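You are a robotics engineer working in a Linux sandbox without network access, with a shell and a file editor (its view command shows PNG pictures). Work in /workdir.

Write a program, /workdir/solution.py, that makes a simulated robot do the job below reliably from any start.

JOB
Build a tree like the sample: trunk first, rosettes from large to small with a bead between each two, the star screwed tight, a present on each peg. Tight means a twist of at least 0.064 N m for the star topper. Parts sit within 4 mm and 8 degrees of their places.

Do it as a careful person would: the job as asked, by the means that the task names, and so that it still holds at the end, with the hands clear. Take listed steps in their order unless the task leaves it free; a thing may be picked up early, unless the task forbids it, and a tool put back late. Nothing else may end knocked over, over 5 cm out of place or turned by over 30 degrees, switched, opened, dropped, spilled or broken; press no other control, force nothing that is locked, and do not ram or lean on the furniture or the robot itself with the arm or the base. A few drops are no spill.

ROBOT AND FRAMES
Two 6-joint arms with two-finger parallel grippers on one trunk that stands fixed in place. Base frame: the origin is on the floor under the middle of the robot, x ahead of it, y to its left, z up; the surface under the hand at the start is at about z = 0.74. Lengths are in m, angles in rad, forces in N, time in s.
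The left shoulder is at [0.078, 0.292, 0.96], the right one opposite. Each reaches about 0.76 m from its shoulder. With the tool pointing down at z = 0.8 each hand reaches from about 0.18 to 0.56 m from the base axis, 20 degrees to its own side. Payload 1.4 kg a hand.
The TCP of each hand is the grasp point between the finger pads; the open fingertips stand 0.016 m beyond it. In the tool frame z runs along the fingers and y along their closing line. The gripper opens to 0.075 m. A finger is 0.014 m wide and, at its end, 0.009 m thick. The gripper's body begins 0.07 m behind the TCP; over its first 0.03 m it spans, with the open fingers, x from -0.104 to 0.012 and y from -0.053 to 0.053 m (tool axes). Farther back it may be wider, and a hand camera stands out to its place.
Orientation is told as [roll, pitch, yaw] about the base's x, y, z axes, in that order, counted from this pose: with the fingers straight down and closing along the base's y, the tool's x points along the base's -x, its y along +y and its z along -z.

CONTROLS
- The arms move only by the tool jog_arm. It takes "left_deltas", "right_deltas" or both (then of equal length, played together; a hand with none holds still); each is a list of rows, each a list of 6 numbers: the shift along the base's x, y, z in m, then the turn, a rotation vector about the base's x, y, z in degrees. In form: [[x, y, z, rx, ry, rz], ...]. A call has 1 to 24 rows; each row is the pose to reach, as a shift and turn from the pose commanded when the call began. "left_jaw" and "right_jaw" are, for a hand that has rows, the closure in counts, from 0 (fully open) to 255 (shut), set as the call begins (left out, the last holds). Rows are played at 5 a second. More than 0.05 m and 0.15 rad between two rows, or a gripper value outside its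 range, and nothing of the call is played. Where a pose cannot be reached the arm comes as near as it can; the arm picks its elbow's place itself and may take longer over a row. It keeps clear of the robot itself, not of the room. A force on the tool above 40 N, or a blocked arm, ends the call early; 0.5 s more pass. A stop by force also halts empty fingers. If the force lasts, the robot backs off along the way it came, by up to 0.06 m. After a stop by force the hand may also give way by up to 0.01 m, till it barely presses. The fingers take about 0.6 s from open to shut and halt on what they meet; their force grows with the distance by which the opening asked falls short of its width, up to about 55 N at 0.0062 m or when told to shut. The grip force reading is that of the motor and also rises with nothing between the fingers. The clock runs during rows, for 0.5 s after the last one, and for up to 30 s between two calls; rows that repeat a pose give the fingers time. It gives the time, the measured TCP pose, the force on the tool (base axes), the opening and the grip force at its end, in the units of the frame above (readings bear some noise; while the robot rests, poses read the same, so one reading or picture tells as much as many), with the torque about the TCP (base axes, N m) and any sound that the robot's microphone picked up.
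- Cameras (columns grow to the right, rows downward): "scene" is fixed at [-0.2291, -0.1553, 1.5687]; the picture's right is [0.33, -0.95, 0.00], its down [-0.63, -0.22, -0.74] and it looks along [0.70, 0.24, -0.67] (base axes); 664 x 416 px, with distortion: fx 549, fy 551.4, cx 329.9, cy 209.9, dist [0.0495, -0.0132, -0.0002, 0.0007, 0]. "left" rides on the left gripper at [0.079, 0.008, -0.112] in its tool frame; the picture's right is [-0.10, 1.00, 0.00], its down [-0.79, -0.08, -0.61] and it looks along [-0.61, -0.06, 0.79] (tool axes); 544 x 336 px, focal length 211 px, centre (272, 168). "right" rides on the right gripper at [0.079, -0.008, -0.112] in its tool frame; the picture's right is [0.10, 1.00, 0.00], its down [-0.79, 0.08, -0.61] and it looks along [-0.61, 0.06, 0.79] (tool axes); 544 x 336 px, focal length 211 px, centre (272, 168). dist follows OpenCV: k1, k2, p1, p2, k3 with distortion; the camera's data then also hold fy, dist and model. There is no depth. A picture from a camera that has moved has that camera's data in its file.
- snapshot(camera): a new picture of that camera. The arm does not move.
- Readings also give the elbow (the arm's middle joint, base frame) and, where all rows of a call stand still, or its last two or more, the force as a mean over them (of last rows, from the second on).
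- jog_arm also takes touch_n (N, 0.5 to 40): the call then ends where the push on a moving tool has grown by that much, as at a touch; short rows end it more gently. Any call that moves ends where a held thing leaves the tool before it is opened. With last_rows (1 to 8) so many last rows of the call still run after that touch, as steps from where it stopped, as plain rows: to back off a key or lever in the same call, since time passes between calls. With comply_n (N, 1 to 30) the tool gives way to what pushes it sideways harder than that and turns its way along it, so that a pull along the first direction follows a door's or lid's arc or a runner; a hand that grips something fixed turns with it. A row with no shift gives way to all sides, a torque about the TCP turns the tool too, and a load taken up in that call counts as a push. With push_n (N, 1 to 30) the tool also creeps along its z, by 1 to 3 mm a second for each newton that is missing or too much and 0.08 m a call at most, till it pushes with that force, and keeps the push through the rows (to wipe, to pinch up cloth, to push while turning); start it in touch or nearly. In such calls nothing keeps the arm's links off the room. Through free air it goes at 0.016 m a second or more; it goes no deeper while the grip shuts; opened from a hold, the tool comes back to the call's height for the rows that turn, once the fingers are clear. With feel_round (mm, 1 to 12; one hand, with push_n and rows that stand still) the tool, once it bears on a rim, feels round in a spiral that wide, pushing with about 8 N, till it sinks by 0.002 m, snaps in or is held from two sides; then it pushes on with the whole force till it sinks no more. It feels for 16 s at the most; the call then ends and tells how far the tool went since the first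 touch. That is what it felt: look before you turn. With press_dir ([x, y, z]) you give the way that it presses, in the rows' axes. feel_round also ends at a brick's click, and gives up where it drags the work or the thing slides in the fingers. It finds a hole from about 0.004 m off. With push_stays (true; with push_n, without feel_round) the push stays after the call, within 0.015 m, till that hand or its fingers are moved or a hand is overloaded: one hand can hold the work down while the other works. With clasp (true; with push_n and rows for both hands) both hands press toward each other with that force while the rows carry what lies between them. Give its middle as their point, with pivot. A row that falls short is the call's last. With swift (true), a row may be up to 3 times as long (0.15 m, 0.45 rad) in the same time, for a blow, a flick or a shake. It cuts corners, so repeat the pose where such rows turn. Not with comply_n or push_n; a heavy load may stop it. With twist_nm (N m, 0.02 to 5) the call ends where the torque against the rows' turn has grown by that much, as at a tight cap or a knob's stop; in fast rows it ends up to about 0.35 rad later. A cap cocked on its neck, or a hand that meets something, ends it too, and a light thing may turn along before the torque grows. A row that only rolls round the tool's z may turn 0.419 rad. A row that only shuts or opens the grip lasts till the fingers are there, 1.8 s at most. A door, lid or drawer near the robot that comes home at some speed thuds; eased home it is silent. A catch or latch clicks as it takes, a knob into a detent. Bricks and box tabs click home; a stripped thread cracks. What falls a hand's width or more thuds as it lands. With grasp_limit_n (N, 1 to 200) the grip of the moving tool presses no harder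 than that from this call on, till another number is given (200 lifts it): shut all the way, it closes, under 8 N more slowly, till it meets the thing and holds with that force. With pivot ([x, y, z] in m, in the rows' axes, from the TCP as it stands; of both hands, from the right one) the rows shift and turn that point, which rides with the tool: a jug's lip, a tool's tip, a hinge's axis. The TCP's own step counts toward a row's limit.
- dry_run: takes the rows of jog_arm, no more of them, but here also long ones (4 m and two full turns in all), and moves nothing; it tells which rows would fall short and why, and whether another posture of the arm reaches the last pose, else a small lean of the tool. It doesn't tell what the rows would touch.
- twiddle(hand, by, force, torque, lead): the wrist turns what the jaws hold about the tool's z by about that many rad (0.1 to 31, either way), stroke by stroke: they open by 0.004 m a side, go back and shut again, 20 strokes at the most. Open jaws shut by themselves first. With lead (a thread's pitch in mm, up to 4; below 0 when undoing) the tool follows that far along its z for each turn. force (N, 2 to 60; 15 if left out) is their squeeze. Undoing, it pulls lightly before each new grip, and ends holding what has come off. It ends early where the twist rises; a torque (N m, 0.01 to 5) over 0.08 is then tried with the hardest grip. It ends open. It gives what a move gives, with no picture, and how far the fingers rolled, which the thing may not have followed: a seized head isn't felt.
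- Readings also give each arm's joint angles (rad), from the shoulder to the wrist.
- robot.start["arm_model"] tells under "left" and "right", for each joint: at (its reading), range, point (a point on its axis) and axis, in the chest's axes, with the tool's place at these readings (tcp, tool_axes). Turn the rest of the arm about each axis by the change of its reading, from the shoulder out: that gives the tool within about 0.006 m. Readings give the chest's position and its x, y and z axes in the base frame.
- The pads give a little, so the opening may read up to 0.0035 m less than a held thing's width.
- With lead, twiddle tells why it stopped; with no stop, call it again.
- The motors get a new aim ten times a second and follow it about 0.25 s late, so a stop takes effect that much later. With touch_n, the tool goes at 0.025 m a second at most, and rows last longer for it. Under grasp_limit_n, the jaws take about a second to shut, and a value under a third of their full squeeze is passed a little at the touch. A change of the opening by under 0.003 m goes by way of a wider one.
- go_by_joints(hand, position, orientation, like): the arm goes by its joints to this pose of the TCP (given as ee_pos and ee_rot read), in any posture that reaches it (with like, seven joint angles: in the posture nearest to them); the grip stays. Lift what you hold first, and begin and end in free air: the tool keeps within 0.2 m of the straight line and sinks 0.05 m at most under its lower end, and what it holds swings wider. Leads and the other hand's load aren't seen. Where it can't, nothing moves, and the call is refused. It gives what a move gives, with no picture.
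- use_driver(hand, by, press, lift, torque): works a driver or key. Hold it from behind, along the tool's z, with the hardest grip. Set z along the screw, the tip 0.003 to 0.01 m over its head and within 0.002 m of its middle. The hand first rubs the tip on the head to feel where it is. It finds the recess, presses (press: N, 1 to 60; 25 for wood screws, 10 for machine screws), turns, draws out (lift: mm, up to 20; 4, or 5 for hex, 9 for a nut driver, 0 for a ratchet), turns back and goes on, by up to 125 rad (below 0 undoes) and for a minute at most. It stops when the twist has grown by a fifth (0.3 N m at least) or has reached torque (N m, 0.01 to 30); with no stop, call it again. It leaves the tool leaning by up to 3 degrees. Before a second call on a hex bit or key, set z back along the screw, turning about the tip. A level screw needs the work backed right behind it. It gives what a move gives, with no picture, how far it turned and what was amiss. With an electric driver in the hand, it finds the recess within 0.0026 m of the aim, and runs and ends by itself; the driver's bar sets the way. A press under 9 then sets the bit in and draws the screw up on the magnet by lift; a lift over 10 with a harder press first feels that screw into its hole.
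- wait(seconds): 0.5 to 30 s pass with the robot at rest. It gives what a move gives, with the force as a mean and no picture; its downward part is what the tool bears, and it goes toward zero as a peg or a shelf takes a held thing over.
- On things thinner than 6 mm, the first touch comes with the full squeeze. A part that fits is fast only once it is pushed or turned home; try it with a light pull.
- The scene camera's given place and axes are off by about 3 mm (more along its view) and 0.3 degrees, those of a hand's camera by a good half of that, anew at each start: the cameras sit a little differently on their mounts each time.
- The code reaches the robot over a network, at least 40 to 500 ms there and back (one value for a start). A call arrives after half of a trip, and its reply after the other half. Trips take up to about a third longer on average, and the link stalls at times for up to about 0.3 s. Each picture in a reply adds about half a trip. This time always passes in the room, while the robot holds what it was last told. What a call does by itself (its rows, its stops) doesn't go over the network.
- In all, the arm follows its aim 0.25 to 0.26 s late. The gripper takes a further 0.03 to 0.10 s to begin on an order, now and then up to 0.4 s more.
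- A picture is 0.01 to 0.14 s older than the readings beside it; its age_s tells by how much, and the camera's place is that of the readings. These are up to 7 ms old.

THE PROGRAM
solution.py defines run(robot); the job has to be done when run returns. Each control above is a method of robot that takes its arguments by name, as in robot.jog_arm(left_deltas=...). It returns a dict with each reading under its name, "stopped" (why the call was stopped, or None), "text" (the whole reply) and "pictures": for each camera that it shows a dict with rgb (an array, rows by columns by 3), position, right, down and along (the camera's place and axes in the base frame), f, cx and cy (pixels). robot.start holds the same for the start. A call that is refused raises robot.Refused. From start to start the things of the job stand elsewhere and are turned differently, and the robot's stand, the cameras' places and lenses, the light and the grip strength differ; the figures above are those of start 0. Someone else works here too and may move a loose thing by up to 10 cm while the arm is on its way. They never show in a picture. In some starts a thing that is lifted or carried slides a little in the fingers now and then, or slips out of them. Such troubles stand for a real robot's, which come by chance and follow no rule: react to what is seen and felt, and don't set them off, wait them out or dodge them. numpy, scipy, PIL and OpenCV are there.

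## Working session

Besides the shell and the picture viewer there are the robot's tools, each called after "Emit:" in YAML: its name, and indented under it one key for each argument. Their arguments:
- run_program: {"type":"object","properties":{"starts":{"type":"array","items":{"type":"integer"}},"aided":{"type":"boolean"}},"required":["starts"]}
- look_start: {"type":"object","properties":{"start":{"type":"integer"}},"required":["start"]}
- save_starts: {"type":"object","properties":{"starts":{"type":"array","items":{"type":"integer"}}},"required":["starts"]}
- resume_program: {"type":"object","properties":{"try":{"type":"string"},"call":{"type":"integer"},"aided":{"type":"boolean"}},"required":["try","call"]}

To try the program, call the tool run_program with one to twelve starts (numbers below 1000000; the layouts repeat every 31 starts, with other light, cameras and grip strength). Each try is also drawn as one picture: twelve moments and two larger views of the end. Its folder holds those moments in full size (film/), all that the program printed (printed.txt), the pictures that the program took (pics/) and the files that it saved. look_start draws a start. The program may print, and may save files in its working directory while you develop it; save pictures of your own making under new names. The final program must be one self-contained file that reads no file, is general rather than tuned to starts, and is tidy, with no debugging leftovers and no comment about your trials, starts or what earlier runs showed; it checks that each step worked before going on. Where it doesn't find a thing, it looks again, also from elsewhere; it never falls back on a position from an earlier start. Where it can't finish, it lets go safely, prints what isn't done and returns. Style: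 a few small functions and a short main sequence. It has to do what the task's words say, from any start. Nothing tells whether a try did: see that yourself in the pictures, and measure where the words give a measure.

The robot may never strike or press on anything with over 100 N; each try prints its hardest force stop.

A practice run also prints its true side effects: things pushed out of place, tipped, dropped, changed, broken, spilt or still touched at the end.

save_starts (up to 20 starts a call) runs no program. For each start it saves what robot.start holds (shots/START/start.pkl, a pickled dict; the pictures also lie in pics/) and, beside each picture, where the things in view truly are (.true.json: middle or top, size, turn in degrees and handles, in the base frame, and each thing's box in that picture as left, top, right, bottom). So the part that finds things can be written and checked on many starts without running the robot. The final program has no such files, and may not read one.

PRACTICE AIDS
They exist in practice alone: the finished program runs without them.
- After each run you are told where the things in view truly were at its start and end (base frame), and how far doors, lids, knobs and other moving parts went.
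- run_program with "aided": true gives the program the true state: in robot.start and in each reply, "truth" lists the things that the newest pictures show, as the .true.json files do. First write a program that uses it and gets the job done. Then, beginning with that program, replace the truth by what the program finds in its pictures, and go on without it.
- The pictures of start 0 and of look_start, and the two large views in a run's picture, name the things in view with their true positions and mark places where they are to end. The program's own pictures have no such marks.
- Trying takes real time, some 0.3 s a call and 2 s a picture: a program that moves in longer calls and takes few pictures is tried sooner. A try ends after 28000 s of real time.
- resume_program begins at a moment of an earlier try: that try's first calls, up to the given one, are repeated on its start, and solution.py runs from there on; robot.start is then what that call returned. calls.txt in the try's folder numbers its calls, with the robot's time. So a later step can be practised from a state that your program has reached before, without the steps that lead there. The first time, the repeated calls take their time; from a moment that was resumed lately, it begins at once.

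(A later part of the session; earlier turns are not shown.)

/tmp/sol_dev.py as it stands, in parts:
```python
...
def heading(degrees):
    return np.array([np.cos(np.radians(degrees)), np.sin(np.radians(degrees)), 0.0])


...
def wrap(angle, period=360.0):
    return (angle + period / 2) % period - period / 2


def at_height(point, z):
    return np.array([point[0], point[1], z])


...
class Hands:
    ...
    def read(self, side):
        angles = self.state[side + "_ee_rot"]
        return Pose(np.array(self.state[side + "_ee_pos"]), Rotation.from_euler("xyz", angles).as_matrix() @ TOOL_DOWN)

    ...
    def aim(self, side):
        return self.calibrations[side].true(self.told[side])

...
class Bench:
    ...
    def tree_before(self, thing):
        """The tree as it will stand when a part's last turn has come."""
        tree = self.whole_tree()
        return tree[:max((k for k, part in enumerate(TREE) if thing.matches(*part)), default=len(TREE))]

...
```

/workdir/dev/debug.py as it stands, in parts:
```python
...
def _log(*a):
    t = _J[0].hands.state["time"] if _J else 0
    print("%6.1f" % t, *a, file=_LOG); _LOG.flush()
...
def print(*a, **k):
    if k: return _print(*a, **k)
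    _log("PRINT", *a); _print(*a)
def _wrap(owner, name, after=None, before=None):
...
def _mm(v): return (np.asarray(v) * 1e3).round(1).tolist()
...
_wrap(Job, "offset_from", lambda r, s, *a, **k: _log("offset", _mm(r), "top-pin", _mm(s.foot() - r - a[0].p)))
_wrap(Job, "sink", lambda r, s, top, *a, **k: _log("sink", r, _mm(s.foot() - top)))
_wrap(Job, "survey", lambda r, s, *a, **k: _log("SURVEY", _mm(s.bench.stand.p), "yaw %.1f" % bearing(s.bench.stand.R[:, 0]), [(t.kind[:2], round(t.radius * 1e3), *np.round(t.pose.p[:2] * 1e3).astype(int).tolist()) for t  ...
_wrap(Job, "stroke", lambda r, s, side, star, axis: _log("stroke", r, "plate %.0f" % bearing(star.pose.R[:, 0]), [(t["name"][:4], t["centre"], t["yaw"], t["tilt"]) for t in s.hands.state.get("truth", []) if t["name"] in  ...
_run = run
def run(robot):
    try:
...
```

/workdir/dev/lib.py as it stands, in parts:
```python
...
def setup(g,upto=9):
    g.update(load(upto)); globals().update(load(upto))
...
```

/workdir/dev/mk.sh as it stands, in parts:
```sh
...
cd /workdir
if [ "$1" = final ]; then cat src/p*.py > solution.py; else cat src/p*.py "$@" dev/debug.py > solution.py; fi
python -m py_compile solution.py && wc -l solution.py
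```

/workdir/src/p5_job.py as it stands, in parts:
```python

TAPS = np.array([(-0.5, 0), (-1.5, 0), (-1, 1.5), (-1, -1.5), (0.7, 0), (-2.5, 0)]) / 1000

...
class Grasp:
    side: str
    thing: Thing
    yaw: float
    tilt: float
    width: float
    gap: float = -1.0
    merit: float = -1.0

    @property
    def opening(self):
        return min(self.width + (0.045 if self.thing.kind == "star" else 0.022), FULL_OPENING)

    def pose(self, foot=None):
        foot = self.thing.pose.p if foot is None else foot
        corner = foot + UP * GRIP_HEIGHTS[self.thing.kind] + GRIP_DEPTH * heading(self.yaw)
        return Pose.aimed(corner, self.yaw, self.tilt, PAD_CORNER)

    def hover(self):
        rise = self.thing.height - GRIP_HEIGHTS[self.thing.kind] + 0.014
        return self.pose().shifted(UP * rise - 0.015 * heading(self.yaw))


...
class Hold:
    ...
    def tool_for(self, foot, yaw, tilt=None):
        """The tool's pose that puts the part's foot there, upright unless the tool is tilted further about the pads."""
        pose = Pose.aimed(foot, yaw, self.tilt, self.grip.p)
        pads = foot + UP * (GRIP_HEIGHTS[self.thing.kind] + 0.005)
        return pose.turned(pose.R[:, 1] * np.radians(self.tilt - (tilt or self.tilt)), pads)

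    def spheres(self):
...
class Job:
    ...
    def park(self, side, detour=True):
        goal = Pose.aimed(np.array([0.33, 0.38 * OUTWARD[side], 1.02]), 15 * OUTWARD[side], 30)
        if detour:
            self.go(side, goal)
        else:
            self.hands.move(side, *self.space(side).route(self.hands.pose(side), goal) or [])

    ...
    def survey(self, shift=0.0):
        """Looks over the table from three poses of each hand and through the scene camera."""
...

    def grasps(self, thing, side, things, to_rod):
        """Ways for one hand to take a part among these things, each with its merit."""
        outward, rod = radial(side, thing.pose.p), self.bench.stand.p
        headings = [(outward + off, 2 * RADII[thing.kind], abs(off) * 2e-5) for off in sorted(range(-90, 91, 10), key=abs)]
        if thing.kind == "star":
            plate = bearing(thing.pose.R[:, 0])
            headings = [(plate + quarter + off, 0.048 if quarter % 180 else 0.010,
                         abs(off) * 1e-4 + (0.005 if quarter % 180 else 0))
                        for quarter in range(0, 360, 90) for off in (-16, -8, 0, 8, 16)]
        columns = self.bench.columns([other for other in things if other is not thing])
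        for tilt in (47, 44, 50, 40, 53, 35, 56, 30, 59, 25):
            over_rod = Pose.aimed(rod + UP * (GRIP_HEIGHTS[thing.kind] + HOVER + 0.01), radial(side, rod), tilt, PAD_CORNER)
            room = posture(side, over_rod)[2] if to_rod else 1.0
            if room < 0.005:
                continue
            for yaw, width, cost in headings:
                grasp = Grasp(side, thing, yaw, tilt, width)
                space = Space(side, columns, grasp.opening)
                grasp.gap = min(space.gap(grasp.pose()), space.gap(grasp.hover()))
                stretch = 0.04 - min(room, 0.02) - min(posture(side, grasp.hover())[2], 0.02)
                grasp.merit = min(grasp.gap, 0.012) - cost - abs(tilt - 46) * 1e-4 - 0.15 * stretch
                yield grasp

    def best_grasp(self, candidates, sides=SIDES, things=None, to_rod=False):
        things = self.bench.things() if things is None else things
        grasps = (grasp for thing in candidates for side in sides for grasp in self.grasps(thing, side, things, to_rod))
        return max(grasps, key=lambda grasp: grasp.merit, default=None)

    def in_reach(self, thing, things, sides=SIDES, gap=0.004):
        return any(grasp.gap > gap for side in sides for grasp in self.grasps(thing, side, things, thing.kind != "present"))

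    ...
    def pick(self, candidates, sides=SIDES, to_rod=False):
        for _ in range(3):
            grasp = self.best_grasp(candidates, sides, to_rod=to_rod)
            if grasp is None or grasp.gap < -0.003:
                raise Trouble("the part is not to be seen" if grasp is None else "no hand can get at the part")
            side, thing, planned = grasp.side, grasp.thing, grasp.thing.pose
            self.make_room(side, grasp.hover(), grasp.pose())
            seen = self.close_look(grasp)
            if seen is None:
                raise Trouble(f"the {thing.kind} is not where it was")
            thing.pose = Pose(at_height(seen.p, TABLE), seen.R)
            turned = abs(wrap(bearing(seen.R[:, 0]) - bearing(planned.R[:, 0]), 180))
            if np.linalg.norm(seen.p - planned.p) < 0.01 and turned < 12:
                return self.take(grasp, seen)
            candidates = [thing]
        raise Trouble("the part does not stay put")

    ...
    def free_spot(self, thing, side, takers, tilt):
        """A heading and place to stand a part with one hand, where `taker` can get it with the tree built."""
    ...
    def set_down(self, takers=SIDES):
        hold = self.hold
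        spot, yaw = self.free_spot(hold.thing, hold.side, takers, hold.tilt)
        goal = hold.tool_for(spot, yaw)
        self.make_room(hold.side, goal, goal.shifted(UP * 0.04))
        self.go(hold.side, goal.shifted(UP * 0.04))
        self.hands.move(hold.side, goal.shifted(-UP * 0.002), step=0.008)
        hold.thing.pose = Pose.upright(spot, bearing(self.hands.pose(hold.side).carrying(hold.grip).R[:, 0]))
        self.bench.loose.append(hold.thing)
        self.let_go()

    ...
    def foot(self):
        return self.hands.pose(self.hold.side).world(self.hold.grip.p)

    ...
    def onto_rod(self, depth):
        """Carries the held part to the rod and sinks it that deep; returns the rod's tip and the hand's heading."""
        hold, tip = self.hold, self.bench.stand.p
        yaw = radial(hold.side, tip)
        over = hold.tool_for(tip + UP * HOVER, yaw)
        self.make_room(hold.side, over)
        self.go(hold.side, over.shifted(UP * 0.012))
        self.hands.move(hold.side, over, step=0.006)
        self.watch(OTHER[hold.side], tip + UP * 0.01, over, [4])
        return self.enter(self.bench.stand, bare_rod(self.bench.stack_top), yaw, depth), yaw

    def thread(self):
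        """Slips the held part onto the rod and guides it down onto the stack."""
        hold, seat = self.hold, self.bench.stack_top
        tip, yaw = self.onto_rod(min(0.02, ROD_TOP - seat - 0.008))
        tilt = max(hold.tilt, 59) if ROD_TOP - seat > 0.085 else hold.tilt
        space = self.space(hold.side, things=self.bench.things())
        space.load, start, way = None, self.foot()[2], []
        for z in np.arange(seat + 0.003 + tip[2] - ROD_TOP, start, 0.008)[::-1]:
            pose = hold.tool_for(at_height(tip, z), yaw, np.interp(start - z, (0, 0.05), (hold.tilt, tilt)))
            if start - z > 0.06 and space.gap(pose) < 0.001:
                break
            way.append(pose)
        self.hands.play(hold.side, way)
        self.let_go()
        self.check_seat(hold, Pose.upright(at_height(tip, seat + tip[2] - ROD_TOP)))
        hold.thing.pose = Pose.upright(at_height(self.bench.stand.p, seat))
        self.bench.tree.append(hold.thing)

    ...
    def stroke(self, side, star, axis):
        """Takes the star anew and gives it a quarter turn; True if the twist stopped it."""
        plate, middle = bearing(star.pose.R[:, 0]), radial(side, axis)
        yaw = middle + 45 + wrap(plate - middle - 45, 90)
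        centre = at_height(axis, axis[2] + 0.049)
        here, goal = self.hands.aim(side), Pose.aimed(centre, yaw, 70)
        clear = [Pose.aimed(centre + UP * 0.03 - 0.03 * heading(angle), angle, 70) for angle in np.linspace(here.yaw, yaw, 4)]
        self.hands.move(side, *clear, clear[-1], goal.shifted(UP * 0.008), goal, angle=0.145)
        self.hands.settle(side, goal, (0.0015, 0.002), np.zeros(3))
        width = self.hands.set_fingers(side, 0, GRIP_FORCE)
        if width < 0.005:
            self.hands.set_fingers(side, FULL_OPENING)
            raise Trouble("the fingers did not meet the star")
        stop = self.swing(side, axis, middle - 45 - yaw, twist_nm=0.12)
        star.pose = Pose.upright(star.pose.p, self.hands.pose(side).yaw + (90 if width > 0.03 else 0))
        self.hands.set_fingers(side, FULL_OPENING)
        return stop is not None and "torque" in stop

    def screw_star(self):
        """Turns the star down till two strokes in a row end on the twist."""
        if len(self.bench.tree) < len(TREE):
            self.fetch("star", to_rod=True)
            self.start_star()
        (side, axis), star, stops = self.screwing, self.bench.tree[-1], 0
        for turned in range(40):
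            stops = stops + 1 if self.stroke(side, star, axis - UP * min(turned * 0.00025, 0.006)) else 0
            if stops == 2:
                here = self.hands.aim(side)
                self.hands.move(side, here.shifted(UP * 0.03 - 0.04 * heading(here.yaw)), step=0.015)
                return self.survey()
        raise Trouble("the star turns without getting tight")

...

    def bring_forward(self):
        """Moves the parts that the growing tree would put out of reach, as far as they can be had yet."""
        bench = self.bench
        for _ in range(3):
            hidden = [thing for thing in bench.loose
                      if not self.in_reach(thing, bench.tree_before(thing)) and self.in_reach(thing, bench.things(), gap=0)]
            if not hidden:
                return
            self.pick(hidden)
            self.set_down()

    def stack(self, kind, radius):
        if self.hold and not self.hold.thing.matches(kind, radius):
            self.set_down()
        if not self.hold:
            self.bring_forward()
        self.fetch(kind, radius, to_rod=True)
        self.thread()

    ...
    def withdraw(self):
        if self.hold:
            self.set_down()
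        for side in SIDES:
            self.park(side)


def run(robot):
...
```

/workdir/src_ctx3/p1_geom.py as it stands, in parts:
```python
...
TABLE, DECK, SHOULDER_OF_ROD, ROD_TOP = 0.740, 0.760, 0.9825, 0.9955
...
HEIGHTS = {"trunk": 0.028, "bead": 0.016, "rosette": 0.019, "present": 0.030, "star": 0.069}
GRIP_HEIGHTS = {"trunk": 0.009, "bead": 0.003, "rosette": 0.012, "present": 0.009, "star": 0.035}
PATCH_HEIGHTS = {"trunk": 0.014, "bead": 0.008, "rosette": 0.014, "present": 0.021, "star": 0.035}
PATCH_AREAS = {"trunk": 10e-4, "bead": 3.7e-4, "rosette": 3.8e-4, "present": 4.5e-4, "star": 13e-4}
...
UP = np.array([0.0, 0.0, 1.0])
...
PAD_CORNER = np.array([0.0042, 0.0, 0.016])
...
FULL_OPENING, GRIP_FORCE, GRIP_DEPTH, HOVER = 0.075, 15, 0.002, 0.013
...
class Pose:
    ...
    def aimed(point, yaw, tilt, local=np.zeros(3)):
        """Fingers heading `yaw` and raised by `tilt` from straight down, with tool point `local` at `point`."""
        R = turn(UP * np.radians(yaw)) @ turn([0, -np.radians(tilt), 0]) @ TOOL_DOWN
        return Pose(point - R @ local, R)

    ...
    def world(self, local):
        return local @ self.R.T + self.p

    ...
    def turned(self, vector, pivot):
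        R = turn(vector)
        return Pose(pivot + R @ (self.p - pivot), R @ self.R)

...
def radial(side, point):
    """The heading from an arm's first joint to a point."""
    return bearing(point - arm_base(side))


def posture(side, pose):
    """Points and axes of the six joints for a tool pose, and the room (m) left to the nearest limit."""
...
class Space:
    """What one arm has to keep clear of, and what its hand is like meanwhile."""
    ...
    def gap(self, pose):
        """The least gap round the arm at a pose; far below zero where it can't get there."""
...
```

```bash
cd /workdir && python - <<'EOF'
p='src/p1_geom.py'; s=open(p).read()
s=s.replace('"rosette": 0.012, "present": 0.009, "star": 0.035}\nPATCH_H','"rosette": 0.012, "present": 0.014, "star": 0.035}\nPATCH_H')
open(p,'w').write(s)
p='src/p5_job.py'; s=open(p).read()
old=s[s.index("        for tilt in (47, 44"):s.index("                yield grasp")]
new='''        needed = self.tilt_at_rod(side, thing.kind) if to_rod else 0
        for tilt in (47, 44, 50, 40, 53, 35, 56, 30, 59, 25):
            lean = max(needed - tilt, 0)
            for yaw, width, cost in headings if lean <= MOST_LEAN else []:
                grasp = Grasp(side, thing, yaw, tilt, width)
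                space = Space(side, columns, grasp.opening)
                grasp.gap = min(space.gap(grasp.pose()), space.gap(grasp.hover()))
                stretch = 0.02 - min(posture(side, grasp.hover())[2], 0.02)
                grasp.merit = min(grasp.gap, 0.012) - cost - abs(tilt - 46) * 1e-4 - 0.2 * stretch - 0.001 * lean
'''
s=s.replace(old,new)
s=s.replace('''    def grasps(self, thing, side, things, to_rod):
        """Ways for one hand to take a part among these things, each with its merit."""
        outward, rod = radial(side, thing.pose.p), self.bench.stand.p
''','''    def tilt_at_rod(self, side, kind):
        """The least tilt with which a hand brings a part over the rod."""
        corner = self.bench.stand.p + UP * (GRIP_HEIGHTS[kind] + HOVER + 0.01)
        return next((tilt for tilt in range(20, 90)
                     if posture(side, Pose.aimed(corner, radial(side, corner), tilt, PAD_CORNER))[2] > 0.006), 90)

    def grasps(self, thing, side, things, to_rod):
        """Ways for one hand to take a part among these things, each with its merit."""
        outward = radial(side, thing.pose.p)
''')
s=s.replace("TAPS = np","MOST_LEAN = 7\nTAPS = np")
s=s.replace('''    width: float

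    @property
    def tilt(self):''','''    width: float
    lean: float = 0.0

    @property
    def tilt(self):''')
s=s.replace('''        """The tool's pose that puts the part's foot there, upright unless the tool is tilted further about the pads."""
        pose = Pose.aimed(foot, yaw, self.tilt, self.grip.p)
        pads = foot + UP * (GRIP_HEIGHTS[self.thing.kind] + 0.005)
        return pose.turned(pose.R[:, 1] * np.radians(self.tilt - (tilt or self.tilt)), pads)
''','''        """The tool's pose that puts the part's foot there; with a tilt, the part has turned upright between the pads."""
        if tilt is None:
            return Pose.aimed(foot, yaw, self.tilt + self.lean, self.grip.p)
        pads = UP * (GRIP_HEIGHTS[self.thing.kind] + 0.005)
        return Pose.aimed(foot + pads, yaw, tilt, self.grip.world(pads))
''')
s=s.replace('''        yaw = radial(hold.side, tip)
        over = hold''','''        yaw = radial(hold.side, tip)
        hold.lean = np.clip(self.tilt_at_rod(hold.side, hold.thing.kind) - hold.tilt, 0, MOST_LEAN + 2)
        over = hold''')
s=s.replace('''        tilt = max(hold.tilt, 59) if ROD_TOP - seat > 0.085 else hold.tilt
''','''        tilts = (hold.tilt + hold.lean, max(hold.tilt + hold.lean, 59 if ROD_TOP - seat > 0.085 else 0))
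''').replace("np.interp(start - z, (0, 0.05), (hold.tilt, tilt))","np.interp(start - z, (0, 0.05), tilts)")
s=s.replace('''        hold = self.hold
        spot, yaw = self.free_spot(''','''        hold = self.hold
        hold.lean = 0.0
        spot, yaw = self.free_spot(''')
old=s[s.index("    def bring_forward(self):"):s.index("    def stack(self, kind")]
new='''    def gets_hidden(self, thing):
        """True for a part that can be had now, but not once the tree has grown."""
        if self.in_reach(thing, self.bench.tree_before(thing)):
            return False
        now, later = (self.best_grasp([thing], things=things).gap for things in (None, self.bench.tree_before(thing)))
        return now > max(later + 0.001, LEAST_GAP) and later < 0.004

    def bring_forward(self):
        for _ in range(3):
            hidden = list(filter(self.gets_hidden, self.bench.loose))
            if not hidden:
                return
            self.pick(hidden)
            self.set_down()

'''
s=s.replace(old,new).replace("grasp.gap < -0.003","grasp.gap < LEAST_GAP").replace("MOST_LEAN = 7\n","MOST_LEAN, LEAST_GAP = 7, -0.003\n")
s=s.replace('''                return self.survey()
''','''                self.park(side)
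                return self.survey()
''')
open(p,'w').write(s)
EOF
export OMP_NUM_THREADS=1; python dev/p2.py 5 6 18; timeout 500 python dev/sim.py 5 6 18 25 1 28
```

```text
5 present 0.014 [0.722 0.055] now l-10/56 g-6 r10 | bare l-10/56 g-6 r10 | tree l+0/53 g-17 r4 | any l-10/56 g-6 r10
5 present 0.014 [ 0.729 -0.005] now r+0/59 g-103 r-3 | bare r+0/59 g-103 r-3 | tree r+0/59 g-103 r-3 | any r+0/59 g-103 r-3
6 present 0.014 [ 0.674 -0.08 ] now r+30/44 g12 r6 | bare r+30/44 g12 r6 | tree r+30/47 g-17 r16 | any r+30/44 g12 r6
18 present 0.014 [ 0.707 -0.077] now r+10/50 g-1 r13 | bare r+10/50 g-1 r13 | tree r+20/50 g-16 r5 | any r+10/50 g-1 r13
18 present 0.014 [ 0.678 -0.132] now r+0/44 g15 r37 | bare r+0/44 g15 r37 | tree r+50/56 g1 r11 | any r+0/44 g15 r37
6 691s cpu 73 [] ['MOVE@0 present [ 0.67 -0.08]->[ 0.54 -0.4 ]'] {'go': "-1@0('right', [0.647, -0.111, 0.828], 50, 44, ['pick', 'bring_forward', 'stack'], 'alone -0.001')"}
5 1171s cpu 95 ['Trouble: the star turns without getting tight.', 'Trouble: the right arm has no free way.', 'Not done: the star, the first present, the second present'] [] {'stroke': "-469@13('right', [0.637, 0.027, 1.07], -149, 70, ['attempt', 'run', 'simulate'], 'alone -0.469')"}
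25 717s cpu 80 [] ['MOVE@0 present [ 0.68 -0.05]->[ 0.66 -0.12]'] {}
18 748s cpu 118 [] ['MOVE@0 present [ 0.68 -0.13]->[ 0.54 -0.28]', 'pres:r+10/50 g-1 r27', 'MOVE@0 present [ 0.71 -0.08]->[ 0.68 -0.2 ]', 'MOVE@13 present [ 0.68 -0.2 ]->[0.5 0.2]'] {'take': "-1@0('right', [0.7, -0.081, 0.768], 29, 50, ['pick', 'bring_forward', 'stack'], 'alone -0.001')"}
1 737s cpu 98 [] ['MOVE@0 present [ 0.65 -0.12]->[ 0.66 -0.18]', 'MOVE@0 present [ 0.67 -0.06]->[0.58 0.08]'] {}
28 739s cpu 84 [] ['MOVE@0 present [ 0.61 -0.13]->[ 0.64 -0.2 ]', 'MOVE@13 present [ 0.67 -0.09]->[0.42 0.26]'] {}
```

```bash
cd /workdir && python - <<'EOF'
import sys; sys.path.insert(0,'/workdir/dev')
from lib import *; setup(globals())
for r in(.40,.44,.5,.56,.6,.62,.64,.66,.68):
  c=np.array([.06+r,.3,1.036])
  print(r,[(t,[round(1e3*min(posture('left',P)[2] for P in (Pose.aimed(c,y,t),Pose.aimed(c+UP*.03-.03*heading(y),y,t)))) for y in(0,45,55)]) for t in(60,70,80,90)])
EOF
```

```text
0.4 [(60, [164, 95, 67]), (70, [148, 71, 53]), (80, [121, 51, 28]), (90, [84, 39, 10])]
0.44 [(60, [182, 98, 72]), (70, [173, 76, 56]), (80, [150, 58, 33]), (90, [104, 48, 18])]
0.5 [(60, [140, 75, 40]), (70, [181, 82, 61]), (80, [158, 66, 39]), (90, [105, 58, 28])]
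0.56 [(60, [92, 31, -4]), (70, [131, 66, 27]), (80, [165, 72, 45]), (90, [113, 65, 35])]
0.6 [(60, [58, -1, -34]), (70, [96, 34, -4]), (80, [130, 70, 33]), (90, [122, 69, 39])]
0.62 [(60, [40, -17, -50]), (70, [79, 18, -20]), (80, [112, 52, 17]), (90, [128, 71, 40])]
0.64 [(60, [23, -33, -67]), (70, [61, 1, -36]), (80, [93, 34, 0]), (90, [118, 59, 34])]
0.66 [(60, [5, -50, -83]), (70, [43, -15, -52]), (80, [75, 16, -16]), (90, [99, 40, 15])]
0.68 [(60, [-13, -66, -100]), (70, [24, -33, -69]), (80, [56, -2, -34]), (90, [79, 21, -4])]
```

```bash
cd /workdir && python - <<'EOF'
p='src/p5_job.py'; s=open(p).read()
s=s.replace('''        yaw = middle + 45 + wrap(plate - middle - 45, 90)
        centre = at_height(axis, axis[2] + 0.049)
        here, goal = self.hands.aim(side), Pose.aimed(centre, yaw, 70)
        clear = [Pose.aimed(centre + UP * 0.03 - 0.03 * heading(angle), angle, 70) for angle in np.linspace(here.yaw, yaw, 4)]
''','''        yaw = middle + 10 + wrap(plate - middle - 10, 90)
        centre = at_height(axis, axis[2] + 0.049)
        tilt = next((tilt for tilt in (70, 80) if posture(side, Pose.aimed(centre, middle + 55, tilt))[2] > 0.01), 88)
        here, goal = self.hands.aim(side), Pose.aimed(centre, yaw, tilt)
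        clear = [Pose.aimed(centre + UP * 0.03 - 0.03 * heading(angle), angle, tilt) for angle in np.linspace(here.yaw, yaw, 4)]
''')
open(p,'w').write(s)
p='dev/debug.py'; s=open(p).read()
s=s.replace('''_wrap(Job, "sink", lambda r, s, top, *a, **k: _log("sink", r, _mm(s.foot() - top)))''','''_Z = []
def _sunk(r, s, top, *a, **k):
    _log("sink", s.hold.thing.kind, r, "lean %.0f" % s.hold.lean, "z:", " ".join("%.0f" % ((z - top[2]) * 1e3) for z in _Z))
_wrap(Job, "sink", _sunk, lambda *a, **k: _Z.clear())
_wrap(Hands, "move", lambda *a, **k: _Z.append(_J[0].foot()[2]) if _J[0].hold else None)
_wrap(Job, "set_down", lambda r, s, *a: _log("SET DOWN at", _mm(s.bench.loose[-1].pose.p)))
_wrap(Job, "check_seat", lambda r, s, hold, *a: _log("seat", hold.thing.kind, r, "sup %.2f" % _FITS[-1]["support"], _mm(_FITS[-1]["fit"][0] - _FITS[-1]["start"][0])))''')
s=s.replace('''[(t["name"][:4], t["centre"], t["yaw"], t["tilt"]) for t in s.hands.state.get("truth", []) if t["name"] in ("star topper", "tree stand")]''','''"w %.0f" % (_W[0] * 1e3), "Tz", _W[1], [(t["name"][:4], t["centre"], t["yaw"], t["tilt"]) for t in s.hands.state.get("truth", []) if t["name"] in ("star topper", "tree stand")]''')
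s=s.replace("_run = run\n",'''_W = [0, 0]
def _swung(r, s, side, *a, **k): _W[:] = s.hands.opening(side), s.hands.state[side + "_wrist_torque"][2]
_wrap(Job, "swing", _swung)
_run = run
''')
open(p,'w').write(s)
EOF
export OMP_NUM_THREADS=1; timeout 500 python dev/sim.py 5 7; dev/mk.sh
```

```text
7 722s cpu 65 [] ['MOVE@13 present [0.57 0.12]->[ 0.4  -0.28]'] {}
5 696s cpu 90 ['Trouble: no hand can get at the part.', 'Not done: the first present, the second present'] [] {}
1475 solution.py
```

Emit:
run_program:
  starts: [0,1,2,3,4,7]
  aided: true

```text
start 0: the program ran to its end; ended at 693 s after 490 calls; force stops 0; side effects: none; picture: runs/014_start0/film.png
truly, at the start (base frame, m): tree stand middle [0.489, 0.07, 0.868], turned -88.0 degrees; tree trunk middle [0.362, -0.124, 0.754], turned -62.0 degrees; paper rosette middle [0.59, 0.304, 0.749], turned -72.0 degrees; spacer bead middle [0.469, 0.258, 0.748], turned -96.0 degrees; paper rosette middle [0.642, -0.086, 0.749], turned -96.0 degrees; spacer bead middle [0.356, 0.189, 0.748], turned 107.0 degrees; paper rosette middle [0.47, 0.486, 0.749], turned -123.0 degrees; spacer bead middle [0.342, 0.093, 0.748], turned -99.0 degrees; paper rosette middle [0.536, -0.283, 0.749], turned 65.0 degrees; spacer bead middle [0.446, -0.079, 0.748], turned -61.0 degrees; paper rosette middle [0.382, 0.267, 0.749], turned -103.0 degrees; spacer bead middle [0.331, 0.013, 0.748], turned -93.0 degrees; paper rosette middle [0.487, -0.167, 0.749], turned -94.0 degrees; round present middle [0.61, 0.146, 0.755], turned -51.0 degrees; round present middle [0.637, 0.041, 0.755], turned 43.0 degrees; star topper middle [0.634, -0.286, 0.774], turned 124.0 degrees
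truly, at the end (base frame, m): tree stand middle [0.489, 0.07, 0.868], turned -88.0 degrees; paper rosette middle [0.489, 0.07, 0.797], turned -96.0 degrees; paper rosette middle [0.49, 0.07, 0.832], turned -72.0 degrees; paper rosette middle [0.489, 0.07, 0.867], turned 175.0 degrees; spacer bead middle [0.49, 0.07, 0.919], turned -95.0 degrees; paper rosette middle [0.49, 0.07, 0.902], turned 108.0 degrees; paper rosette middle [0.49, 0.07, 0.937], turned -127.0 degrees; spacer bead middle [0.489, 0.071, 0.954], turned -74.0 degrees; paper rosette middle [0.487, -0.167, 0.749], turned -94.0 degrees; round present middle [0.61, 0.146, 0.755], turned -51.0 degrees; round present middle [0.637, 0.041, 0.755], turned 43.0 degrees; star topper middle [0.634, -0.286, 0.774], turned 124.0 degrees; elf thigh middle [0.377, -0.595, 0.758], turned -90.0 degrees; elf hand middle [0.46, -0.614, 0.758], turned -150.0 degrees; elf head middle [0.579, -0.614, 0.764], turned -82.0 degrees; parts board middle [0.502, -0.675, 0.747], turned -90.0 degrees
the rosette does not sit in its place 0.0 [ 0. -0.  0.]
Trouble: the rosette is not where it was.
Trouble: the left arm stopped: left hand out of reach, approached as far as the arm can.
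Trouble: the left arm stopped: left hand out of reach, approached as far as the arm can.
Trouble: the left arm stopped: left hand out of reach, approached as far as the arm can.
Trouble: the left arm stopped: left hand out of reach, approached as far as the arm can.
Trouble: the left arm stopped: left hand out of reach, approached as far as the arm can.
Not done: the rosette (52 mm), the star, the first present, the second present

start 1: the program ran to its end; ended at 238 s after 124 calls; force stops 0; side effects: none; picture: runs/014_start1/film.png
truly, at the start (base frame, m): tree stand middle [0.537, -0.09, 0.868], turned -100.0 degrees; tree trunk middle [0.395, -0.264, 0.754], turned -90.0 degrees; paper rosette middle [0.71, 0.141, 0.749], turned -98.0 degrees; spacer bead middle [0.376, 0.08, 0.748], turned -101.0 degrees; paper rosette middle [0.65, -0.32, 0.749], turned -106.0 degrees; spacer bead middle [0.466, 0.059, 0.748], turned -101.0 degrees; paper rosette middle [0.516, 0.299, 0.749], turned -110.0 degrees; spacer bead middle [0.39, -0.017, 0.748], turned -50.0 degrees; paper rosette middle [0.556, -0.479, 0.749], turned -79.0 degrees; spacer bead middle [0.402, -0.074, 0.748], turned 64.0 degrees; paper rosette middle [0.508, 0.145, 0.749], turned -5.0 degrees; spacer bead middle [0.387, -0.206, 0.748], turned -100.0 degrees; paper rosette middle [0.514, -0.304, 0.749], turned -106.0 degrees; round present middle [0.671, -0.058, 0.755], turned -82.0 degrees; round present middle [0.651, -0.118, 0.755], turned -81.0 degrees; star topper middle [0.416, -0.365, 0.774], turned -173.0 degrees
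truly, at the end (base frame, m): tree stand middle [0.537, -0.09, 0.868], turned -100.0 degrees; tree trunk middle [0.395, -0.264, 0.754], turned -90.0 degrees; paper rosette middle [0.71, 0.141, 0.749], turned -98.0 degrees; spacer bead middle [0.376, 0.08, 0.748], turned -101.0 degrees; paper rosette middle [0.65, -0.32, 0.749], turned -106.0 degrees; spacer bead middle [0.466, 0.059, 0.748], turned -101.0 degrees; paper rosette middle [0.516, 0.299, 0.749], turned -110.0 degrees; spacer bead middle [0.39, -0.017, 0.748], turned -50.0 degrees; paper rosette middle [0.556, -0.479, 0.749], turned -79.0 degrees; spacer bead middle [0.402, -0.074, 0.748], turned 64.0 degrees; paper rosette middle [0.508, 0.145, 0.749], turned -5.0 degrees; spacer bead middle [0.387, -0.206, 0.748], turned -100.0 degrees; paper rosette middle [0.514, -0.304, 0.749], turned -106.0 degrees; round present middle [0.671, -0.058, 0.755], turned -82.0 degrees; round present middle [0.651, -0.118, 0.755], turned -81.0 degrees; star topper middle [0.416, -0.365, 0.774], turned -173.0 degrees
Trouble: the right arm stopped: right hand out of reach, approached as far as the arm can.
Trouble: the right arm stopped: right hand out of reach, approached as far as the arm can.
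Trouble: the right arm stopped: right hand out of reach, approached as far as the arm can.
Trouble: the right arm stopped: right hand out of reach, approached as far as the arm can.
Trouble: the right arm stopped: right hand out of reach, approached as far as the arm can.
Trouble: the right arm stopped: right hand out of reach, approached as far as the arm can.
Not done: the trunk (30 mm), the rosette (140 mm), the bead (22 mm), the rosette (122 mm), the bead (22 mm), the rosette (104 mm), the bead (22 mm), the rosette (86 mm), the bead (22 mm), the rosette (68 mm), the bead (22 mm), the rosette (52 mm), the star, the first present, the second present

start 2: the program ran to its end; ended at 659 s after 425 calls; force stops 0; side effects: rt star is still touched; picture: runs/014_start2/film.png
truly, at the start (base frame, m): tree stand middle [0.527, -0.008, 0.868], turned 90.0 degrees; tree trunk middle [0.409, -0.168, 0.754], turned 168.0 degrees; paper rosette middle [0.695, 0.213, 0.749], turned -112.0 degrees; spacer bead middle [0.458, 0.149, 0.748], turned 141.0 degrees; paper rosette middle [0.644, -0.217, 0.749], turned -98.0 degrees; spacer bead middle [0.402, 0.086, 0.748], turned -9.0 degrees; paper rosette middle [0.423, 0.361, 0.749], turned -94.0 degrees; spacer bead middle [0.413, 0.022, 0.748], turned -38.0 degrees; paper rosette middle [0.623, -0.358, 0.749], turned -67.0 degrees; spacer bead middle [0.372, -0.032, 0.748], turned -89.0 degrees; paper rosette middle [0.533, 0.238, 0.749], turned -102.0 degrees; spacer bead middle [0.415, -0.121, 0.748], turned -81.0 degrees; paper rosette middle [0.485, -0.161, 0.749], turned -84.0 degrees; round present middle [0.659, -0.104, 0.755], turned -114.0 degrees; star topper middle [0.406, -0.259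, 0.774], turned -28.0 degrees
truly, at the end (base frame, m): tree stand middle [0.527, -0.008, 0.868], turned 90.0 degrees; paper rosette middle [0.528, -0.008, 0.797], turned -146.0 degrees; paper rosette middle [0.527, -0.008, 0.832], turned -80.0 degrees; paper rosette middle [0.527, -0.007, 0.867], turned -146.0 degrees; paper rosette middle [0.528, -0.008, 0.902], turned -36.0 degrees; spacer bead middle [0.527, -0.007, 0.919], turned -74.0 degrees; paper rosette middle [0.527, -0.007, 0.936], turned -127.0 degrees; spacer bead middle [0.527, -0.008, 0.954], turned -58.0 degrees; paper rosette middle [0.527, -0.008, 0.971], turned -70.0 degrees; round present middle [0.697, 0.066, 0.755], turned 78.0 degrees; round present middle [0.659, -0.104, 0.755], turned -114.0 degrees; star topper middle [0.529, -0.007, 1.026], turned -7.0 degrees; sample tree middle [0.855, -0.125, 0.897], turned -127.0 degrees
k)
              ~~~~~^^^^^^^^^^^^
  File "solution.py", line 1451, in <lambda>
    _wrap(Hands, "play", lambda r, s, side, poses, **k: _log("      play", s.robot.n, side[0], len(poses), "at", _mm(s.pose(side).world(PAD_CORNER)), "yt %.0f %.0f" % (s.pose(side).yaw, s.pose(side).tilt), "lag", _lag(s, side), "w %.1f" % (s.opening(side) * 1e3), "F", s.state[side + "_wrist_force"], "Tz", s.state[side + "_wrist_torque"][2], r or ""))
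                                                                                               ~~~^^^^^^^
TypeError: object of type 'itertools.takewhile' has no len()

start 3: the program ran to its end; ended at 678 s after 477 calls; force stops 0; side effects: rt star is still touched; picture: runs/014_start3/film.png
truly, at the start (base frame, m): tree stand middle [0.512, 0.064, 0.868], turned -89.0 degrees; tree trunk middle [0.404, -0.089, 0.754], turned -60.0 degrees; paper rosette middle [0.693, 0.281, 0.749], turned -89.0 degrees; spacer bead middle [0.389, 0.191, 0.748], turned -88.0 degrees; paper rosette middle [0.606, -0.146, 0.749], turned -93.0 degrees; spacer bead middle [0.491, 0.226, 0.748], turned -88.0 degrees; paper rosette middle [0.458, 0.427, 0.749], turned -72.0 degrees; spacer bead middle [0.395, 0.119, 0.748], turned -102.0 degrees; paper rosette middle [0.614, -0.283, 0.749], turned 74.0 degrees; spacer bead middle [0.387, 0.071, 0.748], turned -96.0 degrees; paper rosette middle [0.554, 0.289, 0.749], turned -91.0 degrees; spacer bead middle [0.392, -0.014, 0.748], turned -105.0 degrees; paper rosette middle [0.5, -0.135, 0.749], turned -90.0 degrees; round present middle [0.56, 0.211, 0.755], turned -121.0 degrees; round present middle [0.614, -0.016, 0.755], turned -42.0 degrees; star topper middle [0.427, -0.157, 0.774], turned -23.0 degrees
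truly, at the end (base frame, m): tree stand middle [0.512, 0.064, 0.868], turned -89.0 degrees; paper rosette middle [0.512, 0.063, 0.797], turned -113.0 degrees; paper rosette middle [0.513, 0.063, 0.832], turned -70.0 degrees; paper rosette middle [0.512, 0.064, 0.867], turned -117.0 degrees; spacer bead middle [0.512, 0.064, 0.919], turned -93.0 degrees; paper rosette middle [0.513, 0.064, 0.902], turned 108.0 degrees; paper rosette middle [0.513, 0.064, 0.936], turned -116.0 degrees; spacer bead middle [0.512, 0.063, 0.954], turned -97.0 degrees; paper rosette middle [0.513, 0.064, 0.971], turned -165.0 degrees; round present middle [0.56, 0.211, 0.755], turned -121.0 degrees; round present middle [0.614, -0.016, 0.755], turned -42.0 degrees; star topper middle [0.512, 0.064, 1.025], turned -73.0 degrees; elf thigh middle [0.427, -0.595, 0.758], turned -90.0 degrees; elf hand middle [0.51, -0.614, 0.758], turned -150.0 degrees; sample tree middle [0.824, -0.059, 0.897], turned -117.0 degrees
the bead does not sit in its place 0.0 [ 0. -0.  0.]
k)
              ~~~~~^^^^^^^^^^^^
  File "solution.py", line 1451, in <lambda>
    _wrap(Hands, "play", lambda r, s, side, poses, **k: _log("      play", s.robot.n, side[0], len(poses), "at", _mm(s.pose(side).world(PAD_CORNER)), "yt %.0f %.0f" % (s.pose(side).yaw, s.pose(side).tilt), "lag", _lag(s, side), "w %.1f" % (s.opening(side) * 1e3), "F", s.state[side + "_wrist_force"], "Tz", s.state[side + "_wrist_torque"][2], r or ""))
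                                                                                               ~~~^^^^^^^
TypeError: object of type 'itertools.takewhile' has no len()

start 4: the program ran to its end; ended at 686 s after 444 calls; force stops 0; side effects: rt star is still touched; picture: runs/014_start4/film.png
truly, at the start (base frame, m): tree stand middle [0.465, -0.079, 0.868], turned -83.0 degrees; tree trunk middle [0.343, -0.229, 0.754], turned -97.0 degrees; paper rosette middle [0.652, 0.093, 0.749], turned -56.0 degrees; spacer bead middle [0.407, 0.131, 0.748], turned -90.0 degrees; paper rosette middle [0.605, -0.324, 0.749], turned -104.0 degrees; spacer bead middle [0.358, 0.02, 0.748], turned -61.0 degrees; paper rosette middle [0.476, 0.283, 0.749], turned 129.0 degrees; spacer bead middle [0.362, -0.076, 0.748], turned -87.0 degrees; paper rosette middle [0.379, -0.397, 0.749], turned -120.0 degrees; spacer bead middle [0.355, -0.034, 0.748], turned -67.0 degrees; paper rosette middle [0.485, 0.151, 0.749], turned 73.0 degrees; spacer bead middle [0.337, -0.148, 0.748], turned -90.0 degrees; paper rosette middle [0.468, -0.244, 0.749], turned -86.0 degrees; round present middle [0.584, -0.058, 0.755], turned -115.0 degrees; round present middle [0.601, -0.193, 0.755], turned -17.0 degrees; star topper middle [0.403, -0.516, 0.774], turned 53.0 degrees
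truly, at the end (base frame, m): tree stand middle [0.466, -0.079, 0.868], turned -83.0 degrees; paper rosette middle [0.466, -0.078, 0.797], turned -66.0 degrees; spacer bead middle [0.466, -0.079, 0.954], turned -110.0 degrees; paper rosette middle [0.466, -0.078, 0.832], turned -82.0 degrees; paper rosette middle [0.466, -0.079, 0.867], turned 89.0 degrees; spacer bead middle [0.465, -0.078, 0.919], turned -74.0 degrees; paper rosette middle [0.466, -0.078, 0.902], turned -81.0 degrees; paper rosette middle [0.466, -0.078, 0.936], turned 50.0 degrees; paper rosette middle [0.466, -0.079, 0.971], turned -65.0 degrees; round present middle [0.619, -0.059, 0.755], turned -113.0 degrees; round present middle [0.601, -0.193, 0.755], turned -17.0 degrees; star topper middle [0.466, -0.079, 1.025], turned 164.0 degrees
Trouble: the star is not where it was.
k)
              ~~~~~^^^^^^^^^^^^
  File "solution.py", line 1451, in <lambda>
    _wrap(Hands, "play", lambda r, s, side, poses, **k: _log("      play", s.robot.n, side[0], len(poses), "at", _mm(s.pose(side).world(PAD_CORNER)), "yt %.0f %.0f" % (s.pose(side).yaw, s.pose(side).tilt), "lag", _lag(s, side), "w %.1f" % (s.opening(side) * 1e3), "F", s.state[side + "_wrist_force"], "Tz", s.state[side + "_wrist_torque"][2], r or ""))
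                                                                                               ~~~^^^^^^^
TypeError: object of type 'itertools.takewhile' has no len()

start 7: the program ran to its end; ended at 708 s after 428 calls; force stops 0; side effects: rt star is still touched; picture: runs/014_start7/film.png
truly, at the start (base frame, m): tree stand middle [0.468, 0.079, 0.868], turned -89.0 degrees; tree trunk middle [0.367, -0.138, 0.754], turned -59.0 degrees; paper rosette middle [0.638, 0.25, 0.749], turned -106.0 degrees; spacer bead middle [0.327, 0.229, 0.748], turned -76.0 degrees; paper rosette middle [0.573, -0.118, 0.749], turned -83.0 degrees; spacer bead middle [0.368, 0.171, 0.748], turned -45.0 degrees; paper rosette middle [0.519, 0.417, 0.749], turned -13.0 degrees; spacer bead middle [0.371, 0.115, 0.748], turned -94.0 degrees; paper rosette middle [0.504, -0.323, 0.749], turned -88.0 degrees; spacer bead middle [0.338, 0.021, 0.748], turned -88.0 degrees; paper rosette middle [0.477, 0.264, 0.749], turned -87.0 degrees; spacer bead middle [0.332, -0.068, 0.748], turned -78.0 degrees; paper rosette middle [0.441, -0.097, 0.749], turned -81.0 degrees; round present middle [0.572, 0.117, 0.755], turned -54.0 degrees; round present middle [0.652, 0.127, 0.755], turned 53.0 degrees; star topper middle [0.352, -0.297, 0.774], turned -22.0 degrees
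truly, at the end (base frame, m): tree stand middle [0.468, 0.079, 0.868], turned -89.0 degrees; paper rosette middle [0.469, 0.079, 0.797], turned -141.0 degrees; paper rosette middle [0.469, 0.079, 0.832], turned -69.0 degrees; paper rosette middle [0.468, 0.079, 0.867], turned -51.0 degrees; paper rosette middle [0.469, 0.079, 0.902], turned -69.0 degrees; spacer bead middle [0.469, 0.079, 0.919], turned -70.0 degrees; paper rosette middle [0.468, 0.079, 0.936], turned -108.0 degrees; spacer bead middle [0.469, 0.079, 0.954], turned -51.0 degrees; paper rosette middle [0.469, 0.079, 0.971], turned -63.0 degrees; round present middle [0.572, 0.117, 0.755], turned -54.0 degrees; round present middle [0.652, 0.127, 0.755], turned 53.0 degrees; star topper middle [0.468, 0.079, 1.025], turned 4.0 degrees
the bead does not sit in its place 0.3076923076923077 [-0. -0. -0.]
k)
              ~~~~~^^^^^^^^^^^^
  File "solution.py", line 1451, in <lambda>
    _wrap(Hands, "play", lambda r, s, side, poses, **k: _log("      play", s.robot.n, side[0], len(poses), "at", _mm(s.pose(side).world(PAD_CORNER)), "yt %.0f %.0f" % (s.pose(side).yaw, s.pose(side).tilt), "lag", _lag(s, side), "w %.1f" % (s.opening(side) * 1e3), "F", s.state[side + "_wrist_force"], "Tz", s.state[side + "_wrist_torque"][2], r or ""))
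                                                                                               ~~~^^^^^^^
TypeError: object of type 'itertools.takewhile' has no len()
```

```bash
cd /workdir && sed -i 's/side\[0\], len(poses), "at"/side[0], "at"/' dev/debug.py && for s in 0 2 3 4 7; do echo "== $s"; grep "sink" runs/014_start$s/log.txt | awk '{printf "%s:%s ", substr($3,1,2), substr($4,1,1); for(i=8;i<=NF;i++) printf "%s,", $i; printf " | "}'; echo; grep " seat" runs/014_start$s/log.txt | awk '{printf "%s %s %s%s%s | ", substr($3,1,2),$6,$7,$8,$9}'; echo;  grep "CALL" runs/014_start$s/log.txt | cut -c1-150 | head -5; done
```

```text
== 0
tr:T -6,-12,-12,-16,-20,-23, | ro:T -4,-13,-21, | be:T -3,-10,-11,-17,-24, | ro:T -8,-17,-26, | be:T -7,-11,-12,-15,-19,-24, | ro:T -4,-12,-20,-24, | be:T -7,-12,-18,-22, | ro:T -8,-17,-24, | be:T -3,-9,-14,-17,-19,-22, | ro:T -1,-7,-9,-13,-17,-20,-22, | be:T -5,-11,-14,-17,-19,-20, | 
tr 0.98 [-0.8,-1.1,-0.8] | ro 0.00 [0.0,-0.0,0.0] | be 1.00 [-0.4,0.6,0.8] | ro 0.93 [-0.6,0.2,-2.2] | be 0.69 [-0.2,-0.6,1.4] | ro 0.68 [-0.7,0.1,-1.3] | be 0.96 [-0.6,-1.2,1.2] | ro 0.97 [-0.1,0.0,-0.4] | be 0.75 [-0.1,0.1,-0.3] | ro 0.87 [-0.8,-1.2,-0.3] | be 0.85 [-0.3,-0.5,0.0] | 
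 133.2 CALL 79 jog_arm stopped: None heard: thud []
 566.3 CALL 406 jog_arm stopped: None heard: None ['left hand out of reach, approached as far as the arm can']
 597.0 CALL 426 jog_arm stopped: None heard: None ['left hand out of reach, approached as far as the arm can']
 626.0 CALL 446 jog_arm stopped: None heard: None ['left hand out of reach, approached as far as the arm can']
 653.0 CALL 466 jog_arm stopped: None heard: None ['left hand out of reach, approached as far as the arm can']
== 2
tr:T -5,-11,-20,-28, | ro:T -4,-16,-26, | be:T -6,-14,-22, | ro:T -10,-24, | be:T -4,-10,-15,-18,-20, | ro:T -7,-17,-25, | be:T -3,-11,-17,-22, | ro:T -3,-12,-22, | be:T -9,-18,-29, | ro:T -4,-16,-26, | be:T 1,-6,-13,-23, | ro:T -2,-8,-16,-23, | st:T -4, | 
tr 0.90 [-0.6,-1.2,1.1] | ro 0.93 [0.3,0.6,-0.7] | be 0.96 [-0.2,-0.6,1.3] | ro 0.93 [-0.9,0.7,-2.3] | be 0.62 [0.0,-0.4,0.5] | ro 0.97 [-0.5,0.4,-3.7] | be 0.95 [-0.5,-0.8,0.6] | ro 1.00 [-0.2,0.6,1.1] | be 0.89 [0.0,0.1,-0.1] | ro 0.87 [-0.8,0.3,-2.4] | be 0.91 [-0.0,-0.4,0.9] | ro 0.97 [0.5,0.7,0.1] | 
== 3
tr:T -5,-13,-21, | ro:T -4,-10,-14,-19,-25, | be:T -6,-11,-12,-14,-18,-21, | ro:T -2,-10,-12,-13,-20, | be:T -2,-9,-12,-15,-17,-18,-20,-22, | ro:T -11,-18,-26, | be:T -8,-19,-31, | ro:T -3,-11,-12,-16,-20, | be:T -5,-12,-13,-19,-25, | ro:T -5,-10,-12,-18,-22, | be:T -3,-9,-11,-11,-12,-16,-20, | ro:T -4,-12,-18,-23, | st:T -1,-1,-4, | 
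tr 0.91 [-0.1,0.0,-0.6] | ro 0.86 [-1.4,-1.1,-3.4] | be 0.00 [0.0,-0.0,0.0] | ro 0.68 [-2.4,2.1,-0.4] | be 0.44 [-0.8,-0.7,-0.6] | ro 0.82 [-0.6,0.2,-1.4] | be 0.81 [-1.1,1.3,0.8] | ro 0.78 [0.3,-0.8,-1.1] | be 0.75 [-0.9,-0.4,-2.0] | ro 0.80 [-0.2,0.4,-1.2] | be 0.81 [0.4,1.6,-1.5] | ro 0.90 [-0.4,-0.3,-1.3] | 
 189.9 CALL 120 jog_arm stopped: None heard: thud []
 248.1 CALL 165 jog_arm stopped: None heard: thud []
== 4
tr:T -7,-15,-25, | ro:T -10,-20, | be:T -9,-19,-29, | ro:T 0,-7,-13,-18,-23, | be:T -8,-17,-28, | ro:T -3,-11,-18,-22, | be:T -5,-14,-23, | ro:T -2,-5,-9,-12,-15,-18,-21, | be:T -8,-15,-21, | ro:T -8,-18,-28, | be:T -1,-8,-11,-15,-19,-24, | ro:T -2,-8,-14,-19,-24, | st:T -4, | 
tr 0.82 [-0.7,-0.9,1.0] | ro 0.66 [-0.3,-0.1,-0.8] | be 0.77 [-0.5,-0.5,0.4] | ro 0.90 [-0.4,0.4,-1.3] | be 0.44 [-0.6,-0.6,-0.3] | ro 0.83 [-0.7,-0.6,-0.4] | be 0.66 [0.5,0.4,0.3] | ro 0.97 [-0.8,0.7,-1.8] | be 0.52 [-0.3,0.0,-0.7] | ro 0.72 [0.6,1.1,-1.1] | be 0.68 [-0.4,-0.3,-0.2] | ro 0.93 [-0.6,-1.4,-3.8] | 
== 7
tr:T -4,-11,-17,-21, | ro:T -7,-10,-11,-15,-18,-23, | be:T -7,-12,-13,-18,-23, | ro:T -4,-11,-13,-14,-19,-25, | be:T -4,-11,-16,-23, | ro:T -8,-18,-26, | be:T -9,-19,-29, | ro:T -3,-9,-13,-17,-20,-23, | be:T 0,-4,-9,-11,-12,-17,-20,-21, | ro:T -5,-12,-13,-17,-20, | be:T -5,-11,-17,-21, | ro:T -8,-18,-26, | st:T -5, | 
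tr 0.85 [0.2,0.1,0.6] | ro 0.70 [-0.3,-0.4,-0.3] | be 0.31 [-0.4,-0.5,-0.1] | ro 0.97 [-0.8,0.2,-2.0] | be 0.60 [-0.1,-0.5,0.4] | ro 0.69 [-2.0,0.8,-4.3] | be 1.00 [-1.2,1.2,-0.3] | ro 0.90 [-0.6,0.4,-0.5] | be 0.80 [0.1,0.1,-0.0] | ro 0.66 [-0.7,0.7,-2.8] | be 0.81 [-0.5,-0.2,-1.3] | ro 0.87 [-0.2,0.6,-1.4] | 
 204.1 CALL 113 jog_arm stopped: None heard: thud []
```

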